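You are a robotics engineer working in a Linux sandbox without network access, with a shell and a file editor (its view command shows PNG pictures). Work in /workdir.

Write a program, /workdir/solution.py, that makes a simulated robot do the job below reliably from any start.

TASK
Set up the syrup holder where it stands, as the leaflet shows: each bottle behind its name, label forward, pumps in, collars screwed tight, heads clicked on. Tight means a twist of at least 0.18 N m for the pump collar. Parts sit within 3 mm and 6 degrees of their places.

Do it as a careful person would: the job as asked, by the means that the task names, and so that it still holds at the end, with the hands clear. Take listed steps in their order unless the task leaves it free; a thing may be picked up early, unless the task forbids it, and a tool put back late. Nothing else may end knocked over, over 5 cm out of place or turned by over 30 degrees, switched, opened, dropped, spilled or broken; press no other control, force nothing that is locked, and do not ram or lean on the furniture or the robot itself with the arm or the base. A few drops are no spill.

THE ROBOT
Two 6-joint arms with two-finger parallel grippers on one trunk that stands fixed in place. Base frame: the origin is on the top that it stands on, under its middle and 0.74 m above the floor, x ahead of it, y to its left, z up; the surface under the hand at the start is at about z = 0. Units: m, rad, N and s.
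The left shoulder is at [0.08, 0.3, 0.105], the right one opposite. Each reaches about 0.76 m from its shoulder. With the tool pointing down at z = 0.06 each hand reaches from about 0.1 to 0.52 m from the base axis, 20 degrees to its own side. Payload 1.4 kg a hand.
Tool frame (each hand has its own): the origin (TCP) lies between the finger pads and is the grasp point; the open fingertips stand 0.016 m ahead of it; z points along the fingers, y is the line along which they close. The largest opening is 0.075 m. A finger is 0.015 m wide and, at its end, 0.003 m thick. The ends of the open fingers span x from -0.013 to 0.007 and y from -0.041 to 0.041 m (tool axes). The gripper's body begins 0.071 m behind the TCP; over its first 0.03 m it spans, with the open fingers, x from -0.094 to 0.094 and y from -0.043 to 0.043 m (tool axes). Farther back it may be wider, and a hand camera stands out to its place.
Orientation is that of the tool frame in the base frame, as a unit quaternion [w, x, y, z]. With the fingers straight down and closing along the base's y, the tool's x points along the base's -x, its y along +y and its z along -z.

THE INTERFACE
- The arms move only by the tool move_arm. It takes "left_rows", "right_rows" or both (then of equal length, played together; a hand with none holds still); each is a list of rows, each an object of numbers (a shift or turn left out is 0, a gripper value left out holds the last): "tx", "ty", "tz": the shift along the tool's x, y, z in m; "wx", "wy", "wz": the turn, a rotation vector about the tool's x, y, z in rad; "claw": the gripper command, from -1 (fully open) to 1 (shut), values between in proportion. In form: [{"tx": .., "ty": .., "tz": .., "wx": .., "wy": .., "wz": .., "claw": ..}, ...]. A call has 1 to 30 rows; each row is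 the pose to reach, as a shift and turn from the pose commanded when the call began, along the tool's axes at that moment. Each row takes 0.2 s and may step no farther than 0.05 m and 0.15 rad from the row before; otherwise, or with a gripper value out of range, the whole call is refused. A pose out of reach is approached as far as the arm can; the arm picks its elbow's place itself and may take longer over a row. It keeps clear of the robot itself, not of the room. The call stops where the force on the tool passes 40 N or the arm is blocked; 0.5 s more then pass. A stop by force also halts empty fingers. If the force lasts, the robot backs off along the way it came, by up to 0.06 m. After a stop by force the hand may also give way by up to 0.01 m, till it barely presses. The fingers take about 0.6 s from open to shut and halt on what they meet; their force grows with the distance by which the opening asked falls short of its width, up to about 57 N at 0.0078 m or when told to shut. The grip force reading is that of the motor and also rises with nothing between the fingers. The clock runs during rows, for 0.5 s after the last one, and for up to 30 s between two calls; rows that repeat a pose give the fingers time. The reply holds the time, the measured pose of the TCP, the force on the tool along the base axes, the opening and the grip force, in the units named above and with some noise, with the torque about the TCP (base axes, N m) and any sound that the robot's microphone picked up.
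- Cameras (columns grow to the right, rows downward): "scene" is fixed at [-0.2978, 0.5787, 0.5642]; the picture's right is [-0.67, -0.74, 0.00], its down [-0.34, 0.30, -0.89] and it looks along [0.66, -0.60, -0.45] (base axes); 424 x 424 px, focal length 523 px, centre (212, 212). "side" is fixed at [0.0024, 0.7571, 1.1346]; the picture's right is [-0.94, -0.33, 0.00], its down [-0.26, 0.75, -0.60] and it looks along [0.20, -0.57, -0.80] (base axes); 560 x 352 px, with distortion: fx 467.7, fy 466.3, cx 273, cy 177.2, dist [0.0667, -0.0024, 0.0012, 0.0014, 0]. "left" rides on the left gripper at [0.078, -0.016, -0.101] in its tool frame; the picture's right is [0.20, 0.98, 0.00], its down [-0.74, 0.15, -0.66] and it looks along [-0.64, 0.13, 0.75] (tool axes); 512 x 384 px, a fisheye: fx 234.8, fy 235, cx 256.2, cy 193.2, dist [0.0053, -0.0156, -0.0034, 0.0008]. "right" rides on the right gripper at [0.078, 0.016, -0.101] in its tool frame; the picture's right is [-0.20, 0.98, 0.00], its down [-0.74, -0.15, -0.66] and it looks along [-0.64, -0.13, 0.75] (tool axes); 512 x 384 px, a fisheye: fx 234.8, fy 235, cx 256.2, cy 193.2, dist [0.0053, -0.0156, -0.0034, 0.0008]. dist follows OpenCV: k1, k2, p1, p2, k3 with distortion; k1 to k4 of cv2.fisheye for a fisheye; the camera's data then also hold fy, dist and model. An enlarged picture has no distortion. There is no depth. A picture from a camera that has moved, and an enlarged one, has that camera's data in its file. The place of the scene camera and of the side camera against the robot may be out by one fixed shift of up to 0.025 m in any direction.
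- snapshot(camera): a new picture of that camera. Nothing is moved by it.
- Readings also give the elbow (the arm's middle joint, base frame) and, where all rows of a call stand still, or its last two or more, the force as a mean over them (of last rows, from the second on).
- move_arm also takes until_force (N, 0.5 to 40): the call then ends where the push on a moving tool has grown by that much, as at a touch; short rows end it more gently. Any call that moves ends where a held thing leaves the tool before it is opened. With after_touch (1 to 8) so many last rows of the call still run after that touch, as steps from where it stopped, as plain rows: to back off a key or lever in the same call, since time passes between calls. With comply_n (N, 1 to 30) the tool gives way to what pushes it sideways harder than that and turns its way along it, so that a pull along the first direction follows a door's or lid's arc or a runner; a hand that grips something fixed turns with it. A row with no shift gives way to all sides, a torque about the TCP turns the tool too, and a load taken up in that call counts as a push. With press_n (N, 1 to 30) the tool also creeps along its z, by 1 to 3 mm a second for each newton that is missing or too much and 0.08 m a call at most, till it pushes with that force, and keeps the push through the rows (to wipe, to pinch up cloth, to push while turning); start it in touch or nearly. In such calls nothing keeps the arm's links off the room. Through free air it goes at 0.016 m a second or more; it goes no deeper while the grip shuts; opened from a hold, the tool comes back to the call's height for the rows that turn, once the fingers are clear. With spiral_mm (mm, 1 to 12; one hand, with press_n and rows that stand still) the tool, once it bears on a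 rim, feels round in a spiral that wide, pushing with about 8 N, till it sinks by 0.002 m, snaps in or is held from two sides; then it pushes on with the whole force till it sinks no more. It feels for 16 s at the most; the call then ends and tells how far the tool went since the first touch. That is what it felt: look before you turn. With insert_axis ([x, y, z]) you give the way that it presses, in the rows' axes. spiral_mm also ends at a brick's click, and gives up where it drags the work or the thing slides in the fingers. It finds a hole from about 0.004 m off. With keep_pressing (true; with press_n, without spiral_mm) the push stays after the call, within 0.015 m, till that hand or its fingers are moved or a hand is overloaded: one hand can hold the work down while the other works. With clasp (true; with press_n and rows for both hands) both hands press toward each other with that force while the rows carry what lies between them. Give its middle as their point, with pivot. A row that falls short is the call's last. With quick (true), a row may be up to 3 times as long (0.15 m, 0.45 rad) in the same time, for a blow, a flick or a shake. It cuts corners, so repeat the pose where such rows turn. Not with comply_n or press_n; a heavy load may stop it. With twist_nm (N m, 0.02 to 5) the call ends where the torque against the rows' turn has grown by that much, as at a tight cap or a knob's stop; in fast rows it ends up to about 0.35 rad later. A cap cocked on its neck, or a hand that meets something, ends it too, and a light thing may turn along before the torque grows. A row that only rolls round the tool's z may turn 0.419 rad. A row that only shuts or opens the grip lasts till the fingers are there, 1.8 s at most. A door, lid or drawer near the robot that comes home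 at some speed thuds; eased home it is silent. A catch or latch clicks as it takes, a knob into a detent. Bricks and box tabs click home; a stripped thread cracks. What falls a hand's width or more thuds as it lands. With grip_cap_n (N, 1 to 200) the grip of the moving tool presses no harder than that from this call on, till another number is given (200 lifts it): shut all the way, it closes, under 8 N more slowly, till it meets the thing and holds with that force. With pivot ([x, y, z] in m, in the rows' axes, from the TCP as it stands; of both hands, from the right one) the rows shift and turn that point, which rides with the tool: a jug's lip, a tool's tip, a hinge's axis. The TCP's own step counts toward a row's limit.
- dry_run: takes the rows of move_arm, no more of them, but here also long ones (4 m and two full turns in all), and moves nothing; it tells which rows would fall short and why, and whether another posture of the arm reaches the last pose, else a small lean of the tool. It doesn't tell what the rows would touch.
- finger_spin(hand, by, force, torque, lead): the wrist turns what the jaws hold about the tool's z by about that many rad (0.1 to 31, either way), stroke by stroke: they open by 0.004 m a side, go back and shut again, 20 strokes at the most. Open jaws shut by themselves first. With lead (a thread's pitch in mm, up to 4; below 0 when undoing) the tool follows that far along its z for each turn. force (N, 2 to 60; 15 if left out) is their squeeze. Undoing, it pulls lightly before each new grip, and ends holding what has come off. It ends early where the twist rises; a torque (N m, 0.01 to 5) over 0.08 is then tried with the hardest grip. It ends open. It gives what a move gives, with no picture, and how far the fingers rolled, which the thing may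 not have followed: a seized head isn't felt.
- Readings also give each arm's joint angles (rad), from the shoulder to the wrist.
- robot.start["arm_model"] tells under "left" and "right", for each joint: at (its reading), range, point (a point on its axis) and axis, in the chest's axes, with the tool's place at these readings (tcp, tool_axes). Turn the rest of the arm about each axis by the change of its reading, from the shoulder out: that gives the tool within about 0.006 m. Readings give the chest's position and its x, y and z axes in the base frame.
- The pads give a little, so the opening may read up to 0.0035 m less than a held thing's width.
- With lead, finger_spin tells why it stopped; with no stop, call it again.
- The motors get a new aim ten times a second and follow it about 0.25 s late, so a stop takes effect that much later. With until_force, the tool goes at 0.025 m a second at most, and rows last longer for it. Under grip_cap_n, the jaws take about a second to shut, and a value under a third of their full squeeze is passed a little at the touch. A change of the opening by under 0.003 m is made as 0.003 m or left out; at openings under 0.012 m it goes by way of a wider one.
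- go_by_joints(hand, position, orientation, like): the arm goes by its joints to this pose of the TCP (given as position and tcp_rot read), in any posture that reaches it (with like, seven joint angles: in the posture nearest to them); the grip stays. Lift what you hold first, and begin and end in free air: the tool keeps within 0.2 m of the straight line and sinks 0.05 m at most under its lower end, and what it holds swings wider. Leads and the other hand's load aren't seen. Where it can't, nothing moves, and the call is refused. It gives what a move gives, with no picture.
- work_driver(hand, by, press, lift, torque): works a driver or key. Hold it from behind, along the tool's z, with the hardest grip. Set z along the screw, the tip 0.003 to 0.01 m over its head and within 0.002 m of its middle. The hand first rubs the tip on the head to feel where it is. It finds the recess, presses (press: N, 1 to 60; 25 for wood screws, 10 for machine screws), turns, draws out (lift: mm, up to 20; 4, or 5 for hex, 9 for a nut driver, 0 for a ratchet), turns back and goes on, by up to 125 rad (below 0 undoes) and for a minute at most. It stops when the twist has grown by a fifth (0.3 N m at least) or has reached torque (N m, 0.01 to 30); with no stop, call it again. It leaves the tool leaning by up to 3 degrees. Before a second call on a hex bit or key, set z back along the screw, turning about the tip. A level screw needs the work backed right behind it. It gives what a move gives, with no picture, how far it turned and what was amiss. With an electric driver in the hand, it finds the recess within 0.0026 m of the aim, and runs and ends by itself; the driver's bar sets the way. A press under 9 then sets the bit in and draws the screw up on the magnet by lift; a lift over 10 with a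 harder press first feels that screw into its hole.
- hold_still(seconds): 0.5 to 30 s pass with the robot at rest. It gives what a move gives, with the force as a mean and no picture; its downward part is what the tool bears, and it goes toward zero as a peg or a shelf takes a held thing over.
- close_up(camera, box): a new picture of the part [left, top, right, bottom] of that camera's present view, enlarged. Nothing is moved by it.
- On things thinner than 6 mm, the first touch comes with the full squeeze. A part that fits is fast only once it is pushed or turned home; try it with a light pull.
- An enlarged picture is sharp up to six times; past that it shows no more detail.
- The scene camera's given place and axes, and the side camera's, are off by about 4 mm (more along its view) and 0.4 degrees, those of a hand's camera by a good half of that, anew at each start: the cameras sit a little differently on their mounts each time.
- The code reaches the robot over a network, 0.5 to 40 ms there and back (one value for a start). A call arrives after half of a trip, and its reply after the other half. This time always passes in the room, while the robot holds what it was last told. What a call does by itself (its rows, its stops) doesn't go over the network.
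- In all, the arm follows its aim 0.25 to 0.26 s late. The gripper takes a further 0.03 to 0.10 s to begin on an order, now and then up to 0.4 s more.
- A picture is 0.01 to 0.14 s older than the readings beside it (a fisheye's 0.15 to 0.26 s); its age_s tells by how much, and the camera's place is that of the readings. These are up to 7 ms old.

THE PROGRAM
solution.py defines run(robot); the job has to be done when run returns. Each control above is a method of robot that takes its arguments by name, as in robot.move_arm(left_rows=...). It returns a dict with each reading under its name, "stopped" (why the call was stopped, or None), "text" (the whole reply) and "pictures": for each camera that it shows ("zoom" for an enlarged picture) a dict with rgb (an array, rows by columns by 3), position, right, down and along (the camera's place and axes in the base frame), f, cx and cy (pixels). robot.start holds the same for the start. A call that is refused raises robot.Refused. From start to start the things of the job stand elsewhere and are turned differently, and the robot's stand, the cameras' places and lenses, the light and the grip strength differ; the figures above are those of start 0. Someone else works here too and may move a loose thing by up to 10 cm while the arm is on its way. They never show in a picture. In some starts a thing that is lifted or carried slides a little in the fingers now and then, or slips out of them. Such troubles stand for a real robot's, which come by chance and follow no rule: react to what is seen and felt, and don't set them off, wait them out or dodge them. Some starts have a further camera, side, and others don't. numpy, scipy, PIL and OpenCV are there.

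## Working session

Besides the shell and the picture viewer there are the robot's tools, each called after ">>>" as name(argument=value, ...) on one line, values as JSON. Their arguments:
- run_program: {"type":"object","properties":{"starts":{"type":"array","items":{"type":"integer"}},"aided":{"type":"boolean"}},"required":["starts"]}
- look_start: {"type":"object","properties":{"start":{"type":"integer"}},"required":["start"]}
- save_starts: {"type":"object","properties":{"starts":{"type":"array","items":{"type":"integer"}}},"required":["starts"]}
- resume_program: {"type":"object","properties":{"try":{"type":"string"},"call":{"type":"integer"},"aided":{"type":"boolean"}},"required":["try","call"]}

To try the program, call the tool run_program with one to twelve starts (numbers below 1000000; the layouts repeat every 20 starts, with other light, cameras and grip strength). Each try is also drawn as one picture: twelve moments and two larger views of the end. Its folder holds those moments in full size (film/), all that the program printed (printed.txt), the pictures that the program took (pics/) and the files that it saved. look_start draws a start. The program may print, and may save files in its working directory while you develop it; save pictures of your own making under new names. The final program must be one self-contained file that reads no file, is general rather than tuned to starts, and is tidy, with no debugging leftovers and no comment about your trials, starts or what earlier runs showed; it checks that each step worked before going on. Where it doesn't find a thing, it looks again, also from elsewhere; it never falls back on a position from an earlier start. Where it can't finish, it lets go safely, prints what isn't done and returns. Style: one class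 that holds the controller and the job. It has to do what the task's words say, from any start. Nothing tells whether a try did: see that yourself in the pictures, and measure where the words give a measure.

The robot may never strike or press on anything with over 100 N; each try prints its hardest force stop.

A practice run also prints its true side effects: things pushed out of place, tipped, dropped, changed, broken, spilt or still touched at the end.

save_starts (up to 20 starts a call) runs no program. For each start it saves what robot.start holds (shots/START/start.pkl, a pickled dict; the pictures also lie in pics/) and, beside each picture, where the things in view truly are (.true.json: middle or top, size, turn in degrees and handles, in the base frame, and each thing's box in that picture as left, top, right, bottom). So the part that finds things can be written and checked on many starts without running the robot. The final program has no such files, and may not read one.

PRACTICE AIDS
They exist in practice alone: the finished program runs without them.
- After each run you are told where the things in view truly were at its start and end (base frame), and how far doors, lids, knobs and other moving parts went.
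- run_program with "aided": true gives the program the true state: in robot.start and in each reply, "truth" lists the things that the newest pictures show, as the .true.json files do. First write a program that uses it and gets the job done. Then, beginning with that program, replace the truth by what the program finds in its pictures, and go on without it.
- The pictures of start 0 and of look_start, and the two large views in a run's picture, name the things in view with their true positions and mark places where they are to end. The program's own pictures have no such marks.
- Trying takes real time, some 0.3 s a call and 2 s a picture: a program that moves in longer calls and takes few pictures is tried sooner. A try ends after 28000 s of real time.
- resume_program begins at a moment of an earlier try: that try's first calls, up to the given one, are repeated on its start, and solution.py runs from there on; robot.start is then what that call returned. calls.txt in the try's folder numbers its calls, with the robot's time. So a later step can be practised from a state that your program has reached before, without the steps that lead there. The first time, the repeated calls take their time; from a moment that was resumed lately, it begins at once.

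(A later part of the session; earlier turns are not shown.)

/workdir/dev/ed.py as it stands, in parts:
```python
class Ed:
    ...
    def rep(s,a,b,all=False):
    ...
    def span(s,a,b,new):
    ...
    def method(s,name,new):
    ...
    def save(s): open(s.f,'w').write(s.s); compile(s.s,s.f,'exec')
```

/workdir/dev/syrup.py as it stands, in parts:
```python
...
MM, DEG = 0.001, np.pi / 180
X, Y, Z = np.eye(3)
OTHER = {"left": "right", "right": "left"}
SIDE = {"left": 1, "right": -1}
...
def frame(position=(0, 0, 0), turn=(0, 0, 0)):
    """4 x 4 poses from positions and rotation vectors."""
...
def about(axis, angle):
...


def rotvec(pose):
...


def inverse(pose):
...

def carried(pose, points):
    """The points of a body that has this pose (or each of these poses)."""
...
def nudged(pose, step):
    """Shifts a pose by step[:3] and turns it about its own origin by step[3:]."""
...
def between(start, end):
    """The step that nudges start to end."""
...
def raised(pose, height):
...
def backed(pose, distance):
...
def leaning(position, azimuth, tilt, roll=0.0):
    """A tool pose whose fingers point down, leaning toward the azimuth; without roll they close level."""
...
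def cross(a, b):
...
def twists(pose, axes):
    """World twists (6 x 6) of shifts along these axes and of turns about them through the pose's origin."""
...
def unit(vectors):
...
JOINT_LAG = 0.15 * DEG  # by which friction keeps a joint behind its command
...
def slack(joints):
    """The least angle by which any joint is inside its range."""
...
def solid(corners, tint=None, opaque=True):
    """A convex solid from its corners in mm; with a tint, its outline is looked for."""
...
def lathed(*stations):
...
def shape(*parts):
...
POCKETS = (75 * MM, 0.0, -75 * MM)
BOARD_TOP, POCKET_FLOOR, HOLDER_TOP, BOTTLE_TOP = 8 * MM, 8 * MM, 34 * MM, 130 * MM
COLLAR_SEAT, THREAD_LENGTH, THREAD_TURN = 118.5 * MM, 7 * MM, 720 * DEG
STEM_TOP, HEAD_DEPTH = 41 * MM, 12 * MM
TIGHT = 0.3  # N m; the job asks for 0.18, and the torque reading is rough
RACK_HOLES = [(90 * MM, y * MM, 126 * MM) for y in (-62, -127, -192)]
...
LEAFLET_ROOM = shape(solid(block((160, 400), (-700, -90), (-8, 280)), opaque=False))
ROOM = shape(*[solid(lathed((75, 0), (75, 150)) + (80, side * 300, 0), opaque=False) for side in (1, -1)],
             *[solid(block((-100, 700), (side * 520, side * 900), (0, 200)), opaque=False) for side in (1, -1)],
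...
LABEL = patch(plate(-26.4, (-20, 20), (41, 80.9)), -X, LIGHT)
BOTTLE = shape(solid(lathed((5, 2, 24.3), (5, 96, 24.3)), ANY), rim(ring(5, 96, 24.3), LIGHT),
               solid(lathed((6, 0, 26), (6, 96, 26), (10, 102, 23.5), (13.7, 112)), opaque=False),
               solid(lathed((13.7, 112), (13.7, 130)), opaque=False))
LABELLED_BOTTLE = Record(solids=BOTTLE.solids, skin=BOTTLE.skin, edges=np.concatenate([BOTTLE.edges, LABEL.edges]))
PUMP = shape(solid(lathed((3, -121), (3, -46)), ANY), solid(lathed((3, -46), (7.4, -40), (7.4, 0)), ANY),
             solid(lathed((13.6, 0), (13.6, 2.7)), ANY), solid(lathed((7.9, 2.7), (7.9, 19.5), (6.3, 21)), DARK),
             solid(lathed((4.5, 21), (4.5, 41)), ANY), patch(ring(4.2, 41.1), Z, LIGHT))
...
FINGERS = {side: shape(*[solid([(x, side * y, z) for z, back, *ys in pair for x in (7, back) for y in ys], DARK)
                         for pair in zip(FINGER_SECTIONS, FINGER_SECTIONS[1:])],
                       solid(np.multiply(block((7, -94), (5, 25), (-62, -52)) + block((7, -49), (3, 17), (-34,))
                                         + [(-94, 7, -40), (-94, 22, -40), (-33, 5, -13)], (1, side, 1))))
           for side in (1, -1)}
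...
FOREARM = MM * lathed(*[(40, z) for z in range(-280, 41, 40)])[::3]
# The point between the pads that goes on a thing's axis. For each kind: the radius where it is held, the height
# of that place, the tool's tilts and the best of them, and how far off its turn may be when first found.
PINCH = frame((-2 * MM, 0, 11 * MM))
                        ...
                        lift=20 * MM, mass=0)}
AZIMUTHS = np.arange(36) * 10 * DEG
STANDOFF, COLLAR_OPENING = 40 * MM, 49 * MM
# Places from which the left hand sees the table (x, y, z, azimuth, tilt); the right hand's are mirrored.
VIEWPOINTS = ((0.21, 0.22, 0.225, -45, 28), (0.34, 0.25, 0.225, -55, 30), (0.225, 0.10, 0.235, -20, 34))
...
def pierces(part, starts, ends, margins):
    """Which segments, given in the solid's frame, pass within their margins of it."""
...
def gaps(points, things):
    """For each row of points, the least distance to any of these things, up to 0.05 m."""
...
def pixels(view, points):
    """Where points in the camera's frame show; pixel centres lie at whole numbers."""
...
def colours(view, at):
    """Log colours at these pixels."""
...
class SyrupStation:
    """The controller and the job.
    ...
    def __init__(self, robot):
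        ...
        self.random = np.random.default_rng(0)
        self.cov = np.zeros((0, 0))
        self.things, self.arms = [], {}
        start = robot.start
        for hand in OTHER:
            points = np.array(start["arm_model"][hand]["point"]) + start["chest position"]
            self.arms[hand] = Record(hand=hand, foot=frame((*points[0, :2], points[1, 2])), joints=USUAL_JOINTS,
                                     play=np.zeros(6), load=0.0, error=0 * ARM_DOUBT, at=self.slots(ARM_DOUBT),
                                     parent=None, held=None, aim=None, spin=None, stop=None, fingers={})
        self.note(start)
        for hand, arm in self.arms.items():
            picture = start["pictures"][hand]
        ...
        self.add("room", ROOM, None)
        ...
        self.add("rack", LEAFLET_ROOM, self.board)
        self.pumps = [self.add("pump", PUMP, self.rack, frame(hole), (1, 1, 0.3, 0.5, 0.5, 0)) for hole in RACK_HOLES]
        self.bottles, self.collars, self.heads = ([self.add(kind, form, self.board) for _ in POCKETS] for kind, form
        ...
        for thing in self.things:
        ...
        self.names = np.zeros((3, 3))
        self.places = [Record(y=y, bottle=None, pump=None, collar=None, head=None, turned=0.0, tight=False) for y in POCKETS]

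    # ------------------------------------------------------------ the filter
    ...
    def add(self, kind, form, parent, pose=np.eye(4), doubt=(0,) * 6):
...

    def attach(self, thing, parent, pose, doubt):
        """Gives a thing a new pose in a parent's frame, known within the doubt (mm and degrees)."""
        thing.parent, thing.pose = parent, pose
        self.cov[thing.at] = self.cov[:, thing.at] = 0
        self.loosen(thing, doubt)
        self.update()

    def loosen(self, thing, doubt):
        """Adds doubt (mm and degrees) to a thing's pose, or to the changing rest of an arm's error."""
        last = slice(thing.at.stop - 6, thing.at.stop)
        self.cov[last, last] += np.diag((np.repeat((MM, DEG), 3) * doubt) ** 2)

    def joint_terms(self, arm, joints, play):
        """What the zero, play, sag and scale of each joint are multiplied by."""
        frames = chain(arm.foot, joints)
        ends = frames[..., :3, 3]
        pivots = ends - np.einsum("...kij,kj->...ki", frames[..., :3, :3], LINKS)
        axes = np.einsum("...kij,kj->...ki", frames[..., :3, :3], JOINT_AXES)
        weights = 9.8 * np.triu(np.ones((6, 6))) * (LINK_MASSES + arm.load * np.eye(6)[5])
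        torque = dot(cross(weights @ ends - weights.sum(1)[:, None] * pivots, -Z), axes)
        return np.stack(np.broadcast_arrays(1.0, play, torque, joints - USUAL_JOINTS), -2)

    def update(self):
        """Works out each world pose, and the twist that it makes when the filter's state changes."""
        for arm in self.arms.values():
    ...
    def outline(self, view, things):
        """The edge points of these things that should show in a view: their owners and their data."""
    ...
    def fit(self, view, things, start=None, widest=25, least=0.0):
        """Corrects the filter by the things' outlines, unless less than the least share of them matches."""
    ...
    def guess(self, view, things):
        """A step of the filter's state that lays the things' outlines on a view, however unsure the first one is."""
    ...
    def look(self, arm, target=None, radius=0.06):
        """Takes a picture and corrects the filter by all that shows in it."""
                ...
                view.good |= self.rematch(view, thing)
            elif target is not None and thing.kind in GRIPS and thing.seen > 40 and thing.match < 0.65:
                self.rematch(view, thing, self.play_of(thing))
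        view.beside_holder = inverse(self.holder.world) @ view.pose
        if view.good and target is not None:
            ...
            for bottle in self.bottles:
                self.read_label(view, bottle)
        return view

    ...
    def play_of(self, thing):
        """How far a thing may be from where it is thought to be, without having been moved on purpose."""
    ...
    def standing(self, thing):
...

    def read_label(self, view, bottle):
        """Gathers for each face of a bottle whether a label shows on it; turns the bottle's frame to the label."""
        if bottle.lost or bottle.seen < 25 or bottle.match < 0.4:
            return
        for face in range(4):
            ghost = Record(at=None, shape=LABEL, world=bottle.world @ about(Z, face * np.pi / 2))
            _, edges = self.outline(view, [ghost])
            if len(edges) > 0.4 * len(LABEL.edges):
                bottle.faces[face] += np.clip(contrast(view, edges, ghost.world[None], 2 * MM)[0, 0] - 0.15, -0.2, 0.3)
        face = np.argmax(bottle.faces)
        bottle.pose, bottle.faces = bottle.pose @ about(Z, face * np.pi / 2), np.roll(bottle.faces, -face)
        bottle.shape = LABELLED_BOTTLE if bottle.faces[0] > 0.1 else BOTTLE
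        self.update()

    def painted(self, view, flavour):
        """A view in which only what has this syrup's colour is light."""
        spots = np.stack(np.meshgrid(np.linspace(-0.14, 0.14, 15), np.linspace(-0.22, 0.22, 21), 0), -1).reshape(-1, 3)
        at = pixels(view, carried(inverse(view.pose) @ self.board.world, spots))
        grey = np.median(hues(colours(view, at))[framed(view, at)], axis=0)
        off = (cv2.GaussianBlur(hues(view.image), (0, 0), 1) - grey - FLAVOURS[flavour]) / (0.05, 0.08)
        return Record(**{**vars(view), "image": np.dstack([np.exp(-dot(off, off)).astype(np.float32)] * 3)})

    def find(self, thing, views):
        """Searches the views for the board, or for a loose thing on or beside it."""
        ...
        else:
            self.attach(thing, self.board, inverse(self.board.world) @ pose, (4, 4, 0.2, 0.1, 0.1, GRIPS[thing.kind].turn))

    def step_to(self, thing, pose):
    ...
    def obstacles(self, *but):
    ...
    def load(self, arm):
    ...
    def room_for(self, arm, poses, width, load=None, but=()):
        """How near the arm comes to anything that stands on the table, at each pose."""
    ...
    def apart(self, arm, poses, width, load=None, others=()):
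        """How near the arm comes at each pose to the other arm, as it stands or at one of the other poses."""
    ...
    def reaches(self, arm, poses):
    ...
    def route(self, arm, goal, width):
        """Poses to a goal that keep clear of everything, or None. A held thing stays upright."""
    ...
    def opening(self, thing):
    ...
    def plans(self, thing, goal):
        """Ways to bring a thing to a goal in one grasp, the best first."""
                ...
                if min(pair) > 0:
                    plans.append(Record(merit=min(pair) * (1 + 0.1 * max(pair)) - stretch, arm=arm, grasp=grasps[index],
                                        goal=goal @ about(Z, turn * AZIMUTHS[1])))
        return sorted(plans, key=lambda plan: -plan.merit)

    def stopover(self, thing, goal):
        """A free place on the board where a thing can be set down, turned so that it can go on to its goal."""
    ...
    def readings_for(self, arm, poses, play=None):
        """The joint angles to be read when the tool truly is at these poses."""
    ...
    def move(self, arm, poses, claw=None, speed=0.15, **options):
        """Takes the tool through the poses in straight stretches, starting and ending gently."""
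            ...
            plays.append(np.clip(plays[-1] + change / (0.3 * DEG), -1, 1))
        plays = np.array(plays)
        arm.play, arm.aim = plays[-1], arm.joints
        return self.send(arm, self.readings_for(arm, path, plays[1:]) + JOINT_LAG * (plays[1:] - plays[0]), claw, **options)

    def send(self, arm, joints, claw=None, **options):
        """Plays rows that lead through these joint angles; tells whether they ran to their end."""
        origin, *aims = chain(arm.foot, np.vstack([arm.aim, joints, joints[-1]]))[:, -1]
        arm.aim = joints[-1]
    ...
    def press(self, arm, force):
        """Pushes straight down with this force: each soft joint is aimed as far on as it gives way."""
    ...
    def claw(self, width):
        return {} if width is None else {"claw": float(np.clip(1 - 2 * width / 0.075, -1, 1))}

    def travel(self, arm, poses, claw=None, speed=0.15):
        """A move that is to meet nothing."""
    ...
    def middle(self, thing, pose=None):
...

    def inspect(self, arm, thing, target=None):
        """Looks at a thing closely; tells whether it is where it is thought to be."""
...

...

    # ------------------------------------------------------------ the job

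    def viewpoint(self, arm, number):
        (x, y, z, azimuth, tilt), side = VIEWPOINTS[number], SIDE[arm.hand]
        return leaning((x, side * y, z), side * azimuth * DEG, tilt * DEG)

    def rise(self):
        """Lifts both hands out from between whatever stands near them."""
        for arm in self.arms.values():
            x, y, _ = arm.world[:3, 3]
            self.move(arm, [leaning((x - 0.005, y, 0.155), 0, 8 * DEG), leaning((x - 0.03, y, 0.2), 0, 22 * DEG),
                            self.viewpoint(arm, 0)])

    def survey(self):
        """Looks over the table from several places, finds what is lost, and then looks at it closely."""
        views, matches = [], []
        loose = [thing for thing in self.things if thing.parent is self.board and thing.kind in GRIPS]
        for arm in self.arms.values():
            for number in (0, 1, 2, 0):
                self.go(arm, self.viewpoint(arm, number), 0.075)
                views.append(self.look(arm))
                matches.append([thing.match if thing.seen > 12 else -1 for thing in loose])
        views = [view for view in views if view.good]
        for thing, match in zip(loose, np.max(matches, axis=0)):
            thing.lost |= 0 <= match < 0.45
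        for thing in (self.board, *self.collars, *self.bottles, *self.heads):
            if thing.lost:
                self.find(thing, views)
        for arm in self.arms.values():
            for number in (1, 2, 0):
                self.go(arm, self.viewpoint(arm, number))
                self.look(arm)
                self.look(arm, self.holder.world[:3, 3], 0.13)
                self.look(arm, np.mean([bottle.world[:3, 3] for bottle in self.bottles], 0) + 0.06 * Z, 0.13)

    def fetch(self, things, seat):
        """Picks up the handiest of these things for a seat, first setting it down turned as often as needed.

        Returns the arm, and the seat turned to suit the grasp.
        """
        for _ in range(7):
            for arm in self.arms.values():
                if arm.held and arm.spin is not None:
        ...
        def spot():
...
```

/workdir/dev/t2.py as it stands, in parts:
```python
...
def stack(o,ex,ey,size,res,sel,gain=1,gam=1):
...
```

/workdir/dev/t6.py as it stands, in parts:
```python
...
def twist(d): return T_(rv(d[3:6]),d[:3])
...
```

```bash
cd /workdir/dev; cat > e30.py <<'EOF'
from ed import Ed
e=Ed()
e.rep("ROOM = shape(*[solid(lathed((75, 0), (75, 150))","ROOM = shape(*[solid(lathed((85, 0), (85, 170))")
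e.rep("TIGHT = 0.3  # N m; the job asks for 0.18, and the torque reading is rough","TIGHT = 0.3  # N m; the job asks for 0.18, and the torque is only roughly known")
e.span("# The point between the pads that goes","AZIMUTHS =",'''PINCH = frame((-2 * MM, 0, 11 * MM))  # the point between the pads that goes on a thing's axis
# For each kind: the radius where it is held and the height of that place; the tool's tilts and the best of them;
# how far off its turn may be when first found; its play in its seat (mm and degrees); and the stages in which it
# goes there (mm): the height over the seat, the point of its axis that leads, and how well that has to be lined up.
GRIPS = {"bottle": Record(radius=13.7 * MM, height=122 * MM, tilts=np.arange(-6, 43, 8), tilt=26, turn=15,
                          play=(1, 1, 0.2, 0.1, 0.1, 2), stages=((34, 0, 1), (14, 0, 9)), lift=42 * MM, mass=0.35),
         "pump": Record(radius=7.9 * MM, height=16.5 * MM, tilts=np.arange(30, 49, 6), tilt=39, turn=0,
                        play=(0.8, 0.8, 0.3, 0.5, 0.5, 0), lift=130 * MM, mass=0,
                        stages=((128, -121, 3), (105, 0, 30), (52, -40, 1.5), (14, 0, 1))),
         "collar": Record(radius=18.3 * MM, height=11.5 * MM, tilts=np.arange(-16, 34, 7), tilt=19, turn=0,
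                          play=(0.7, 0.7, 1.5, 2, 2, 0), stages=((43, 0, 1.5), (17, 18, 1)), lift=50 * MM, mass=0),
         "head": Record(radius=14 * MM, height=15 * MM, tilts=np.arange(-9, 48, 7), tilt=19, turn=15,
                        play=(0.3, 0.3, 1, 1, 1, 3), stages=((5, 0, 1.2),), lift=20 * MM, mass=0)}
''')
e.rep("parent=None, held=None, aim=None, spin=None, stop=None, fingers={})","parent=None, held=None, aim=None, shelf=None, fingers={})")
e.rep('''self.pumps = [self.add("pump", PUMP, self.rack, frame(hole), (1, 1, 0.3, 0.5, 0.5, 0)) for hole in RACK_HOLES]''',
      '''self.pumps = [self.add("pump", PUMP, self.rack, frame(hole), GRIPS["pump"].play) for hole in RACK_HOLES]''')
e.rep('''        self.places = [Record(y=y, bottle=None, pump=None, collar=None, head=None, turned=0.0, tight=False) for y in POCKETS]
''','''        self.places = [Record(y=y, bottle=None, pump=None, collar=None, head=None, turned=0.0, done=[])
                       for y in POCKETS]
        self.troubles, self.disturbed = 0, False
''')
e.method("attach",'''
    def attach(self, thing, parent, pose, doubt):
        """Gives a thing a new pose in a parent's frame, known within the doubt (mm and degrees)."""
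        thing.parent, thing.pose, thing.home = parent, pose, (pose, doubt)
        self.cov[thing.at] = self.cov[:, thing.at] = 0
        self.loosen(thing, doubt)
        self.update()
''')
e.method("loosen",'''
    def loosen(self, thing, doubt):
        """Adds doubt (mm and degrees) to a thing's pose, or to the changing rest of an arm's error."""
        last, spread = slice(thing.at.stop - 6, thing.at.stop), np.diag(np.repeat((MM, DEG), 3) * doubt)
        if any(thing is arm.held for arm in self.arms.values()):  # it turns about where it is held
            spread = twists(frame(PINCH[:3, 3] - thing.pose[:3, 3]), np.eye(3)) @ spread
        self.cov[last, last] += spread @ spread.T

    def unsettle(self, thing):
        """Allows that a thing has shifted: in a seat to anywhere within its play, elsewhere by a little."""
        if thing.parent is self.board:
            self.loosen(thing, (4, 4, 0, 0, 0, GRIPS[thing.kind].turn))
        elif self.standing(thing):
            self.attach(thing, thing.parent, *thing.home)
        else:
            self.loosen(thing, (3, 0.5, 3, 3, 6, 3))
''')
e.rep('''            elif target is not None and thing.kind in GRIPS and thing.seen > 40 and thing.match < 0.65:
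                self.rematch(view, thing, self.play_of(thing))
''','''            elif target is not None and thing.kind in GRIPS and thing.match < 0.65:
                if thing.seen > (40 if self.standing(thing) else 15):
                    self.rematch(view, thing, shifted=True)
            if view.good and thing.parent is self.board and thing.seen > 35 and thing.match < 0.2:
                self.disturbed = True
''')
e.method("play_of","")
e.method("rematch",'''
    def rematch(self, view, thing, shifted=False):
        """Searches for a thing near its place, and keeps what is found if that matches better."""
        before = self.cov.copy(), thing.pose, thing.seen, thing.match
        if shifted:
            self.unsettle(thing)
        if len(self.outline(view, [thing])[0]) > 15 and self.fit(
                view, [thing], self.guess(view, [thing]), widest=8, least=max(thing.match + 0.08, 0.45)):
            return True
        self.cov, thing.pose, thing.seen, thing.match = before
        self.update()
        return False
''')
e.method("read_label",'''
    def read_label(self, view, bottle):
        """Gathers for each face of a bottle whether the top and the bottom of the label's white field show on it.

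        The bottle's frame is turned to the likeliest face.
        """
        if bottle.lost or bottle.seen < 25 or bottle.match < 0.4 or bottle.shape is LABELLED_BOTTLE:
            return
        spots = MM * np.array([[(-26.4, y, z) for y in range(-16, 17, 2)] for z in (78, 44, 84, 38)])
        for face in range(4):
            ghost = Record(at=None, shape=LABEL, world=bottle.world @ about(Z, face * np.pi / 2))
            if len(self.outline(view, [ghost])[0]) > 0.5 * len(LABEL.edges):
                blue = colours(view, pixels(view, carried(inverse(view.pose) @ ghost.world, spots)))[..., 2]
                bottle.faces[face] += np.median(blue[:2] - blue[2:], axis=1).min().clip(0, 0.3) - 0.05
        face = np.argmax(bottle.faces)
        bottle.pose, bottle.faces = bottle.pose @ about(Z, face * np.pi / 2), np.roll(bottle.faces, -face)
        if not self.standing(bottle):
            bottle.parent.shelf.pose = bottle.parent.shelf.pose @ about(Z, face * np.pi / 2)
        if bottle.faces[0] > 0.12:
            bottle.shape = LABELLED_BOTTLE
        self.update()
''')
e.rep('''            self.attach(thing, self.board, inverse(self.board.world) @ pose, (4, 4, 0.2, 0.1, 0.1, GRIPS[thing.kind].turn))
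''','''            self.attach(thing, self.board, inverse(self.board.world) @ pose, (0, 0, 0.2, 0.1, 0.1, 0))
            self.unsettle(thing)

    def lose(self, thing):
        """Gives up what was known of where a thing is."""
        self.attach(thing, self.board, inverse(self.board.world) @ thing.world, (0,) * 6)
        thing.lost = True
        if thing.kind == "bottle":
            thing.shape, thing.faces = BOTTLE, np.zeros(4)
''')
e.rep('''                    plans.append(Record(merit=min(pair) * (1 + 0.1 * max(pair)) - stretch, arm=arm, grasp=grasps[index],
                                        goal=goal @ about(Z, turn * AZIMUTHS[1])))
''','''                    merit = min(pair) * (1 + 0.1 * max(pair)) * (1 - 0.2 * self.troubles * self.random.random())
                    plans.append(Record(merit=merit - stretch, arm=arm, thing=thing, grasp=grasps[index],
                                        goal=goal @ about(Z, turn * AZIMUTHS[1])))
''')
e.method("watch",'''
    def screened(self, arm, poses, spot, busy):
        """At which poses the hand's own fingers, the other hand or some thing hide a spot from the hand's camera."""
        other = self.arms[OTHER[arm.hand]]
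        screens = [(thing.shape, thing.world) for thing in self.obstacles(self.board)
                   if thing.kind in (*GRIPS, "holder") and gaps(spot[None, None], [thing])[0] > 0.025]
        screens += [(part.shape, busy @ part.pose) for part in other.parts]
        screens += [(form, poses @ frame(side * WIDEST / 2 * Y)) for side, form in FINGERS.items()]
        eyes = (poses @ arm.camera.pose)[:, :3, 3]
        lines, hidden = np.stack([spot + 0.03 * unit(eyes - spot), eyes], 1), np.zeros(len(poses), bool)
        for form, pose in screens:
            starts, ends = np.swapaxes(carried(inverse(pose), lines), 0, 1)
            for part in form.solids:
                hidden |= pierces(part, starts, ends, np.full(len(poses), 9 * MM))
        return hidden

    def watch(self, arm, spots, busy):
        """Takes the idle hand to where it sees some spots past its fingertips, clear of the other hand's poses."""
        x, y, z, azimuth, tilt = self.random.uniform((0.12, 0, 0.17, -2.0, 0.3), (0.46, 0.45, 0.28, 0.3, 1.0), (5000, 5)).T
        poses = np.array([arm.world, *leaning(np.c_[x, SIDE[arm.hand] * y, z], SIDE[arm.hand] * azimuth, tilt)])
        eyes, ahead = np.swapaxes(carried(poses, np.array([arm.camera.pose[:3, 3], 0.05 * Z])), 0, 1)
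        lines, other_eye = spots[0] - eyes, (busy[-1] @ self.arms[OTHER[arm.hand]].camera.pose)[:3, 3]
        cost = (np.linalg.norm(lines, axis=1) + 0.15 * (unit(lines) @ unit(spots[0] - other_eye)) ** 2
                + 0.2 * np.linalg.norm(unit(lines) - unit(ahead - eyes), axis=1) ** 2)
        cost[0] -= 0.04
        usable = self.reaches(arm, poses) > 0.08
        poses, cost = poses[usable], cost[usable]
        cost += sum(0.2 * self.screened(arm, poses, spot, busy[-1]) for spot in spots)
        for few in np.array_split(poses[np.argsort(cost)], 70):
            few = few[self.apart(arm, few, WIDEST, others=busy) > 0.06]
            for pose in few[self.room_for(arm, few, WIDEST) > 0.025] if len(few) else []:
                if np.array_equal(pose, arm.world) and arm.width > WIDEST - 5 * MM:
                    return
                path = self.route(arm, pose, WIDEST)
                if path is not None:
                    return self.travel(arm, path, WIDEST)
        raise RuntimeError(f"there is no room for the {arm.hand} hand to stand by")
''')
e.rep("STANDOFF, COLLAR_OPENING = 40 * MM, 49 * MM","STANDOFF, COLLAR_OPENING, WIDEST = 40 * MM, 49 * MM, 75 * MM")
e.rep("1 - 2 * width / 0.075","1 - 2 * width / WIDEST")
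e.rep('''        plays = np.array(plays)
        arm.play, arm.aim = plays[-1], arm.joints
        return self.send(arm, self.readings_for(arm, path, plays[1:]) + JOINT_LAG * (plays[1:] - plays[0]), claw, **options)
''','''        plays = np.array(plays)
        joints = self.readings_for(arm, path, plays[1:]) + JOINT_LAG * (plays[1:] - plays[0])
        if slack(joints).min() < -0.06:
            raise RuntimeError(f"the {arm.hand} hand cannot reach so far")
        arm.play, arm.aim = plays[-1], arm.joints
        return self.send(arm, joints, claw, **options)
''')
e.method("go",'''
    def withdraw(self, arm):
        """Gets a hand free by the straight way: upward with a held thing, else back from what it is round."""
        poses = raised(arm.world, np.arange(16) * 0.01) if arm.held else backed(arm.world, np.arange(6) * 0.01)
        poses = poses[:np.argmin([True, *(self.reaches(arm, poses[1:]) > 0), False])]
        free = np.argmax(np.minimum(self.room_for(arm, poses, arm.width, self.load(arm)), 12 * MM))
        if free:
            self.move(arm, [poses[free]], speed=0.06)

    def go(self, arm, goal, claw=None):
        """Goes to a pose by a free way; the other hand makes way where it is needed."""
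        other, width = self.arms[OTHER[arm.hand]], claw or arm.width
        if self.room_for(arm, arm.world[None], arm.width, self.load(arm))[0] < 3 * MM:
            self.withdraw(arm)
        crowded = self.apart(arm, goal[None], width, self.load(arm))[0] < 0.045
        path = None if crowded else self.route(arm, goal, width)
        if path is None:
            self.watch(other, [goal[:3, 3]], nudged(arm.world, np.outer((0.3, 0.6, 1), between(arm.world, goal))))
            path = self.route(arm, goal, width)
        if path is None:
            raise RuntimeError(f"the {arm.hand} hand found no free way")
        self.travel(arm, path, claw)
''')
e.span("    def inspect(","    # ------------------------------------------------------------ the job",'''    def inspect(self, arm, thing):
        """Looks at a thing closely; tells whether it is where it is thought to be."""
        self.look(arm, self.middle(thing), 0.55 * np.ptp(thing.shape.skin, axis=0).max() + 0.02)
        return thing.seen > 12 and thing.match > 0.4

    def approach(self, arm, thing, grasp, back, tolerance):
        """Brings the open fingers toward a thing, looking and correcting until they are lined up."""
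        for tries in range(7):
            self.move(arm, [backed(frame(thing.world[:3, 3]) @ grasp, back)], speed=0.05)
            if not self.inspect(arm, thing):
                raise RuntimeError(f"the {thing.name} is not where it was")
            off = between(arm.world, backed(frame(thing.world[:3, 3]) @ grasp, back))
            if np.linalg.norm(off * (1, 1, 0.6, 0.03, 0.03, 0.03)) < tolerance * (1 + 0.15 * tries):
                return
        raise RuntimeError(f"the fingers do not get round the {thing.name}")

    def take(self, plan):
        """Shuts the fingers on a thing, with the other hand watching where it is to go."""
        arm, thing, grip = plan.arm, plan.thing, GRIPS[plan.thing.kind]
        grasp = inverse(frame(thing.world[:3, 3])) @ thing.world @ plan.grasp
        ends = np.array([thing.world, plan.goal]) @ plan.grasp
        self.go(arm, backed(ends[0], STANDOFF), self.opening(thing))
        spots = plan.goal[:3, 3] - 8 * MM * Z, self.middle(thing, plan.goal) + grip.lift / 2 * Z
        self.watch(self.arms[OTHER[arm.hand]], spots, [*raised(ends, grip.lift), *ends])
        self.look(arm)
        if thing.parent is self.board:
            self.loosen(thing, (1, 1, 0, 0, 0, grip.turn / 4))
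        if not self.inspect(arm, thing) or self.disturbed:
            raise RuntimeError("something has been moved")
        self.approach(arm, thing, grasp, 15 * MM, 4 * MM)
        self.approach(arm, thing, grasp, 0, 2 * MM)
        self.grip(arm, 0)
        if not self.gripping(arm, thing):
            raise RuntimeError(f"the fingers missed the {thing.name}")
        pinch = inverse(arm.world) @ thing.world @ frame(grip.height * Z)
        pinch = nudged(pinch, np.r_[-pinch[1, 3] * Y, cross(Y, pinch[:3, 2]) * pinch[1, 2]])  # the pads square it up
        arm.held, arm.shelf = thing, Record(parent=thing.parent, pose=thing.pose)
        self.attach(thing, arm, pinch @ frame(-grip.height * Z), (1, 0.3, 1, 1.5, 1.5, 1.5))

    def gripping(self, arm, thing):
        return abs(arm.width - 2 * GRIPS[thing.kind].radius + 1.5 * MM) < 4 * MM

    def pick(self, plan):
        arm, grip = plan.arm, GRIPS[plan.thing.kind]
        self.take(plan)
        arm.load = grip.mass
        self.move(arm, [raised(arm.world, grip.lift + 0.02 * grip.mass)], speed=0.06)
        self.check_hold(arm)

    def check_hold(self, arm):
        """Sees how the held thing sits in the fingers now."""
        thing = arm.held
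        self.loosen(thing, (0.7, 0.2, 0.7, 0.5, 2, 0.5))
        if not self.gripping(arm, thing):
            raise RuntimeError(f"the {thing.name} slipped out")
        if not self.inspect(arm, thing) and thing.seen > 12:
            self.loosen(thing, (5, 1, 5, 6, 15, 6))
            if not self.inspect(arm, thing):
                raise RuntimeError(f"the {thing.name} sits askew in the fingers")

    def holding_at(self, arm, pose):
        """The tool's pose that has the held thing at this pose."""
        return pose @ inverse(arm.held.pose)

    def sight(self, arm, goal, lead=0.0):
        """How far the point of the held thing's axis that leads is from its goal, as both cameras see it."""
        thing = arm.held
        if not self.gripping(arm, thing):
            raise RuntimeError(f"the {thing.name} slipped out")
        self.loosen(thing, (0.2, 0.1, 0.2, 0.1, 0.4, 0.2))
        for eye in (arm, self.arms[OTHER[arm.hand]]):
            self.look(eye, self.middle(thing), 0.5 * np.ptp(thing.shape.skin, axis=0).max() + 0.03)
        return carried(inverse(goal()) @ thing.world, lead * Z[None])[0] - lead * Z

    def lower(self, arm, goal, height, lead, tolerance):
        """Brings the held thing to a height over its goal and lines it up; tells whether that worked."""
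        for tries in range(7):
            self.move(arm, [self.holding_at(arm, raised(goal(), height))], speed=0.04)
            off = self.sight(arm, goal, lead)
            if off[2] > height + 9 * MM:
                self.press(arm, 0)
                return False
            if np.hypot(*off[:2]) < tolerance * (1 + 0.15 * tries):
                return True
        return False

    def bring(self, arm, goal, stages):
        """Carries the held thing over its goal and lets it down by stages; tells whether it got to the last."""
        self.go(arm, self.holding_at(arm, raised(goal(), GRIPS[arm.held.kind].lift + 6 * MM)))
        self.look(arm)
        self.check_hold(arm)
        return all(self.lower(arm, goal, *stage) for stage in MM * np.array(stages))

    def spiral(self, arm, goal, radii, depth, speed):
        """Leads the held thing three times round its goal, aimed this much below it."""
        ring = about(Z, np.linspace(0, 6 * np.pi, len(radii)))[:, :3, 0] * radii[:, None]
        self.move(arm, self.holding_at(arm, goal() @ frame(ring - depth * Z)), speed=speed)

    def deliver(self, arm, goal, stages=None):
        """Lets the held thing down until it rests at its goal, wriggling it in if it catches."""
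        thing, depth = arm.held, 2 * MM + 0.008 * arm.load
        for _ in range(3):
            if self.bring(arm, goal, stages or GRIPS[thing.kind].stages):
                for radii in (np.zeros(1), 2.5 * MM * np.sin(np.linspace(0, np.pi, 28))):
                    self.spiral(arm, goal, radii, depth, 0.01 if radii.any() else 0.03)
                    if self.sight(arm, goal)[2] < 4 * MM:
                        return
                    self.press(arm, 0)
        raise RuntimeError(f"the {thing.name} does not go into its place")

    def release(self, arm, parent, pose):
        """Lets go of the held thing, which is at this pose in a parent's frame, and backs off."""
        thing = arm.held
        self.grip(arm, self.opening(thing))
        arm.held, arm.load = None, 0.0
        self.attach(thing, parent, pose, GRIPS[thing.kind].play)
        self.move(arm, [backed(arm.world, STANDOFF)], speed=0.06)
        return thing

    def confirm(self, arm, thing):
        """Checks that a thing sits where it was put; if not, it counts as loose."""
        if not any(self.inspect(eye, thing) for eye in (arm, self.arms[OTHER[arm.hand]])):
            self.attach(thing, self.board, inverse(self.board.world) @ thing.world, (4, 4, 5, 6, 6, 0))
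            if not self.inspect(arm, thing):
                self.lose(thing)
            raise RuntimeError(f"the {thing.name} does not sit where it was put")

    def set_down(self, arm):
        """Leaves the held thing where it came from, or at the stop on its way."""
        shelf = arm.shelf
        self.deliver(arm, lambda: shelf.parent.world @ shelf.pose, None if arm.held.kind == "pump" else [(12, 0, 5)])
        off = between(shelf.pose, inverse(shelf.parent.world) @ arm.held.world) * (1, 1, 0, 0, 0, 1)
        self.confirm(arm, self.release(arm, shelf.parent, nudged(shelf.pose, off * (shelf.parent is self.board))))

''')
e.span("    def viewpoint(",None,'''    def viewpoint(self, arm, number):
        """A place from which a hand sees the table; after a trouble, a somewhat different one each time."""
        stray = self.random.uniform((-0.01, -0.02, 0, -10, -3), (0.02, 0.02, 0.015, 10, 3)) * (self.troubles > 0)
        x, y, z, azimuth, tilt = VIEWPOINTS[number] + stray
        return leaning((x, SIDE[arm.hand] * y, z), SIDE[arm.hand] * azimuth * DEG, tilt * DEG)

    def rise(self):
        """Lifts both hands out from between whatever stands near them."""
        for arm in self.arms.values():
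            x, y, _ = arm.world[:3, 3]
            self.move(arm, [leaning((x - 0.005, y, 0.155), 0, 8 * DEG), leaning((x - 0.03, y, 0.2), 0, 22 * DEG),
                            self.viewpoint(arm, 0)])

    def survey(self):
        """Looks over the table from several places, finds what is lost, and then looks at it closely."""
        views, matches = [], []
        loose = [thing for thing in self.things if thing.parent is self.board and thing.kind != "rack"]
        for arm in self.arms.values():
            for number in (0, 1, 2, 0):
                self.go(arm, self.viewpoint(arm, number), WIDEST)
                views.append(self.look(arm))
                matches.append([thing.match if thing.seen > 12 else -1 for thing in loose])
        for thing, match in zip(loose, np.max(matches, axis=0)):
            if 0 <= match < 0.45 and thing is self.holder:
                self.loosen(thing, (40, 40, 0, 0, 0, 8))
            elif 0 <= match < 0.45:
                self.lose(thing)
        views = [view for view in views if view.good]
        if not views:
            raise RuntimeError("the holder is not to be seen")
        for thing in (self.board, *self.collars, *self.bottles, *self.heads):
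            if thing.lost:
                self.find(thing, views)
        for arm in self.arms.values():
            for number in (1, 2, 0):
                self.go(arm, self.viewpoint(arm, number))
                self.look(arm)
                self.look(arm, self.holder.world[:3, 3], 0.13)
                self.look(arm, np.mean([bottle.world[:3, 3] for bottle in self.bottles], 0) + 0.06 * Z, 0.13)
        self.disturbed = False

    def fetch(self, things, seat):
        """Picks up the handiest of these things for a seat, first setting it down turned as often as needed.

        Returns the arm, and the seat turned to suit the grasp.
        """
        for _ in range(7):
            loose = [thing for thing in things if thing.parent in (self.board, self.rack) and not thing.lost]
            direct = [plan for thing in loose if thing.shape is not BOTTLE for plan in self.plans(thing, seat())]
            if direct:
                plan = max(direct, key=lambda plan: plan.merit)
                spin = inverse(seat()) @ plan.goal
                self.pick(plan)
                return plan.arm, lambda: seat() @ spin
            plan = next((plan for thing in loose if thing.kind != "pump" for stop in self.stopover(thing, seat())
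                         for plan in self.plans(thing, stop)), None)
            if plan is None:
                break
            spin = inverse(plan.thing.world) @ plan.goal
            self.pick(plan)
            plan.arm.shelf.pose = plan.arm.shelf.pose @ spin
            self.set_down(plan.arm)
        raise RuntimeError(f"no {things[0].name} can be taken to its place")

    def put(self, things, parent, pose):
        """Puts one of these things at a pose in a parent's frame, and returns it."""
        arm, seat = self.fetch(things, lambda: parent.world @ pose)
        self.deliver(arm, seat)
        thing = self.release(arm, parent, pose)
        self.confirm(arm, thing)
        return thing

    def put_bottle(self, place):
        self.put([place.bottle], self.holder, frame((0, place.y, POCKET_FLOOR)))

    def put_pump(self, place):
        place.pump = self.put(self.pumps, place.bottle, frame(BOTTLE_TOP * Z))

    def put_collar(self, place):
        self.unsettle(place.pump)
        place.collar = self.put(self.collars, place.bottle, frame((COLLAR_SEAT + THREAD_LENGTH) * Z))

    def sweep(self, collar):
        """The arm and the tool poses, relative to a collar's foot, of the best stroke for screwing it on."""
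        strokes, azimuths = [], np.arange(180, -181, -10) * DEG
        for arm, tilt in itertools.product(self.arms.values(), (12, 16, 20, 26)):
            grasps = leaning(10.5 * MM * Z, azimuths, tilt * DEG) @ inverse(PINCH)
            tools = frame(collar.world[:3, 3]) @ grasps
            room = self.room_for(arm, tools, COLLAR_OPENING, but=(collar, collar.parent))
            free = (self.reaches(arm, tools) > 0.15) & (room > 6 * MM)
            for first in np.nonzero(free & (self.reaches(arm, backed(tools, STANDOFF)) > 0.05))[0]:
                count = np.argmin([*free[first:first + 14], False])
                worth = count - tilt / 8 + 2 * self.reaches(arm, tools[first:first + count]).min()
                worth *= 1 - 0.15 * self.troubles * self.random.random()
                strokes.append(Record(worth=worth, arm=arm, grasps=grasps[first:first + count]))
        if not strokes:
            raise RuntimeError("no hand can turn the collar")
        return max(strokes, key=lambda stroke: stroke.worth)

    def screw(self, arm, collar, angle, sink, speed):
        """Turns the gripped collar clockwise and follows it down; tells whether the twist stayed low."""
        centre, shares = frame(collar.world[:3, 3]), np.linspace(0, 1, int(angle / 0.17) + 2)[1:]
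        poses = raised(centre @ about(Z, -angle * shares) @ inverse(centre) @ arm.world, -sink * np.sqrt(shares))
        return angle < 5 * DEG or self.move(arm, poses, speed=speed, twist_nm=TIGHT)

    def stroke(self, arm, place, angle):
        """Grips a collar, turns it and lets go; returns how far it went, and whether it twice stood the twist."""
        collar = place.collar
        self.grip(arm, 0)
        if not self.gripping(arm, collar):
            raise RuntimeError("the fingers missed the collar")
        start, quick = arm.world, np.clip(THREAD_TURN - 30 * DEG - place.turned, 0, angle)
        firm = not (self.screw(arm, collar, quick, 4 * MM, 0.12) and self.screw(arm, collar, angle - quick, 1 * MM, 0.04)
                    or self.screw(arm, collar, 10 * DEG, 0, 0.03))
        turned = -rotvec(arm.world @ inverse(start))[2]
        place.turned += turned
        self.grip(arm, COLLAR_OPENING)
        height = COLLAR_SEAT + THREAD_LENGTH * max(0, 1 - place.turned / THREAD_TURN)
        self.attach(collar, place.bottle, frame(height * Z), GRIPS["collar"].play)
        self.unsettle(place.bottle)
        return turned, firm

    def tighten(self, place):
        collar = place.collar
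        sweep = self.sweep(collar)
        arm, grasps = sweep.arm, sweep.grasps
        self.go(arm, backed(frame(collar.world[:3, 3]) @ grasps[0], STANDOFF), COLLAR_OPENING)
        self.watch(self.arms[OTHER[arm.hand]], [collar.world[:3, 3]], frame(collar.world[:3, 3]) @ grasps[::-3])
        self.inspect(arm, collar)
        self.approach(arm, collar, grasps[0], 15 * MM, 4 * MM)
        for _ in range(4 + 90 // len(grasps)):
            self.approach(arm, collar, grasps[0], 0, 2.5 * MM)
            turned, firm = self.stroke(arm, place, (len(grasps) - 1) * 10 * DEG)
            if firm and place.turned > 0.85 * THREAD_TURN:
                self.move(arm, [backed(arm.world, STANDOFF)], speed=0.06)
                if self.inspect(arm, collar) and collar.pose[2, 3] < COLLAR_SEAT + 3 * MM:
                    return
                break
            self.move(arm, frame(collar.world[:3, 3]) @ grasps[:max(1, round(turned / (10 * DEG)))][::-1])
            self.inspect(arm, collar)
        raise RuntimeError(f"the collar of the {place.bottle.name} does not come tight")

    def stem(self, place):
        """Where a head meets the top of a pump's stem, with its spout forward."""
        turn = rotvec(self.holder.world) + rotvec(place.bottle.pose) / 2
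        return frame(carried(place.pump.world, STEM_TOP * Z[None])[0], turn * Z)

    def click(self, arm, place, seat):
        """Feels for the stem with the held head and pushes it home; tells whether it clicked."""
        self.spiral(arm, seat, np.linspace(0, 1.6 * MM, 28), 4 * MM, 0.004)
        for force in (6, 19, 25, 31):
            self.press(arm, force)
            heard = "snap" in self.reply["text"]
            self.loosen(place.bottle, (0.2, 0.2, 0, 0.6, 0.6, 0))
            depth = -self.sight(arm, seat)[2]
            home = heard or depth > HEAD_DEPTH - 1.5 * MM
            if home or depth < 1.6 * MM:
                break
        self.press(arm, 0)
        return home

    def put_head(self, place):
        arm, seat = self.fetch(self.heads, lambda: self.stem(place))
        stages = GRIPS["head"].stages
        for tries in range(9):
            for thing in (place.bottle, place.pump, place.collar):
                self.unsettle(thing)
            ready = self.lower(arm, seat, *MM * np.array(stages[0])) if tries % 3 else self.bring(arm, seat, stages)
            if ready and self.click(arm, place, seat):
                turn = rotvec(inverse(place.pump.world) @ arm.held.world) * Z
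                place.head = self.release(arm, place.pump, frame((STEM_TOP - HEAD_DEPTH) * Z, turn))
                self.unsettle(place.bottle)
                self.inspect(arm, place.head)
                return
        raise RuntimeError(f"the head does not click onto the pump of the {place.bottle.name}")

    def free_hands(self):
        """Gets both hands out of where they are, and sets down what they hold."""
        for arm in self.arms.values():
            if arm.held and not self.gripping(arm, arm.held):
                thing, arm.held, arm.load = arm.held, None, 0.0
                self.lose(thing)
            if not arm.held and arm.width < COLLAR_OPENING - 8 * MM:
                self.grip(arm, max(arm.width + 12 * MM, 30 * MM))
            self.withdraw(arm)
        for arm in self.arms.values():
            if arm.held:
                self.set_down(arm)

    def attempt(self, step, *places):
        """Tries a step a few times, after a trouble with free hands and a new look round; tells whether it worked."""
        for _ in range(4):
            try:
                if self.troubles or self.disturbed:
                    self.free_hands()
                    self.survey()
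                step(*places)
                self.troubles = 0
                return True
            except (RuntimeError, ValueError, self.robot.Refused) as trouble:
                print(f"Trouble: {trouble}.")
                self.troubles = min(self.troubles + 1, 3)
        return False

    def begin(self):
        """Finds everything, and which bottle belongs behind which name."""
        if not self.troubles:
            self.rise()
            self.survey()
        if self.board.lost or not self.names.any():
            raise RuntimeError("the names on the holder cannot be read")
        order = max(itertools.permutations(range(3)), key=lambda order: self.names[range(3), order].sum())
        for place, number in zip(self.places, order):
            place.bottle = self.bottles[number]

    def finish(self):
        """Takes both hands away, and from there looks at each part once more."""
        for arm in self.arms.values():
            self.go(arm, self.viewpoint(arm, 0), WIDEST)
        for place in self.places:
            for thing in (place.bottle, place.collar, place.head):
                if thing and not any(self.inspect(arm, thing) for arm in self.arms.values()):
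                    print(f"Not confirmed: the {thing.kind} at the {place.bottle.name}'s place.")

    def let_go(self):
        """The last resort: lowers what is still held until it touches, and opens."""
        for arm in self.arms.values():
            if arm.held:
                self.move(arm, [raised(arm.world, -arm.held.world[2, 3])], speed=0.03, until_force=10)
                self.release(arm, self.board, inverse(self.board.world) @ arm.held.world)

    def work(self):
        """Does the steps in their order. A bottle at which one fails is left, and the others are finished."""
        steps = {self.put_bottle: "the bottle behind its name", self.put_pump: "the pump in",
                 self.put_collar: "the collar on", self.tighten: "the collar tight", self.put_head: "the head on"}
        rounds = (([self.put_bottle], -1), ([self.put_pump], 1), ([self.put_collar, self.tighten], -1), ([self.put_head], 1))
        for some, way in rounds if self.attempt(self.begin) else ():
            for place, step in itertools.product(self.places[::way], some):
                if len(place.done) == list(steps).index(step) and self.attempt(step, place):
                    place.done.append(step)
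        for place, name in zip(self.places, ("left", "middle", "right")):
            for missing in list(steps.values())[len(place.done):]:
                print(f"Not done at the holder's {name} place: {missing}.")
        if not self.attempt(self.finish):
            self.let_go()


def run(robot):
    SyrupStation(robot).work()
''')
e.save()
EOF
python e30.py; wc -l syrup.py
```

```text
1453 syrup.py
```

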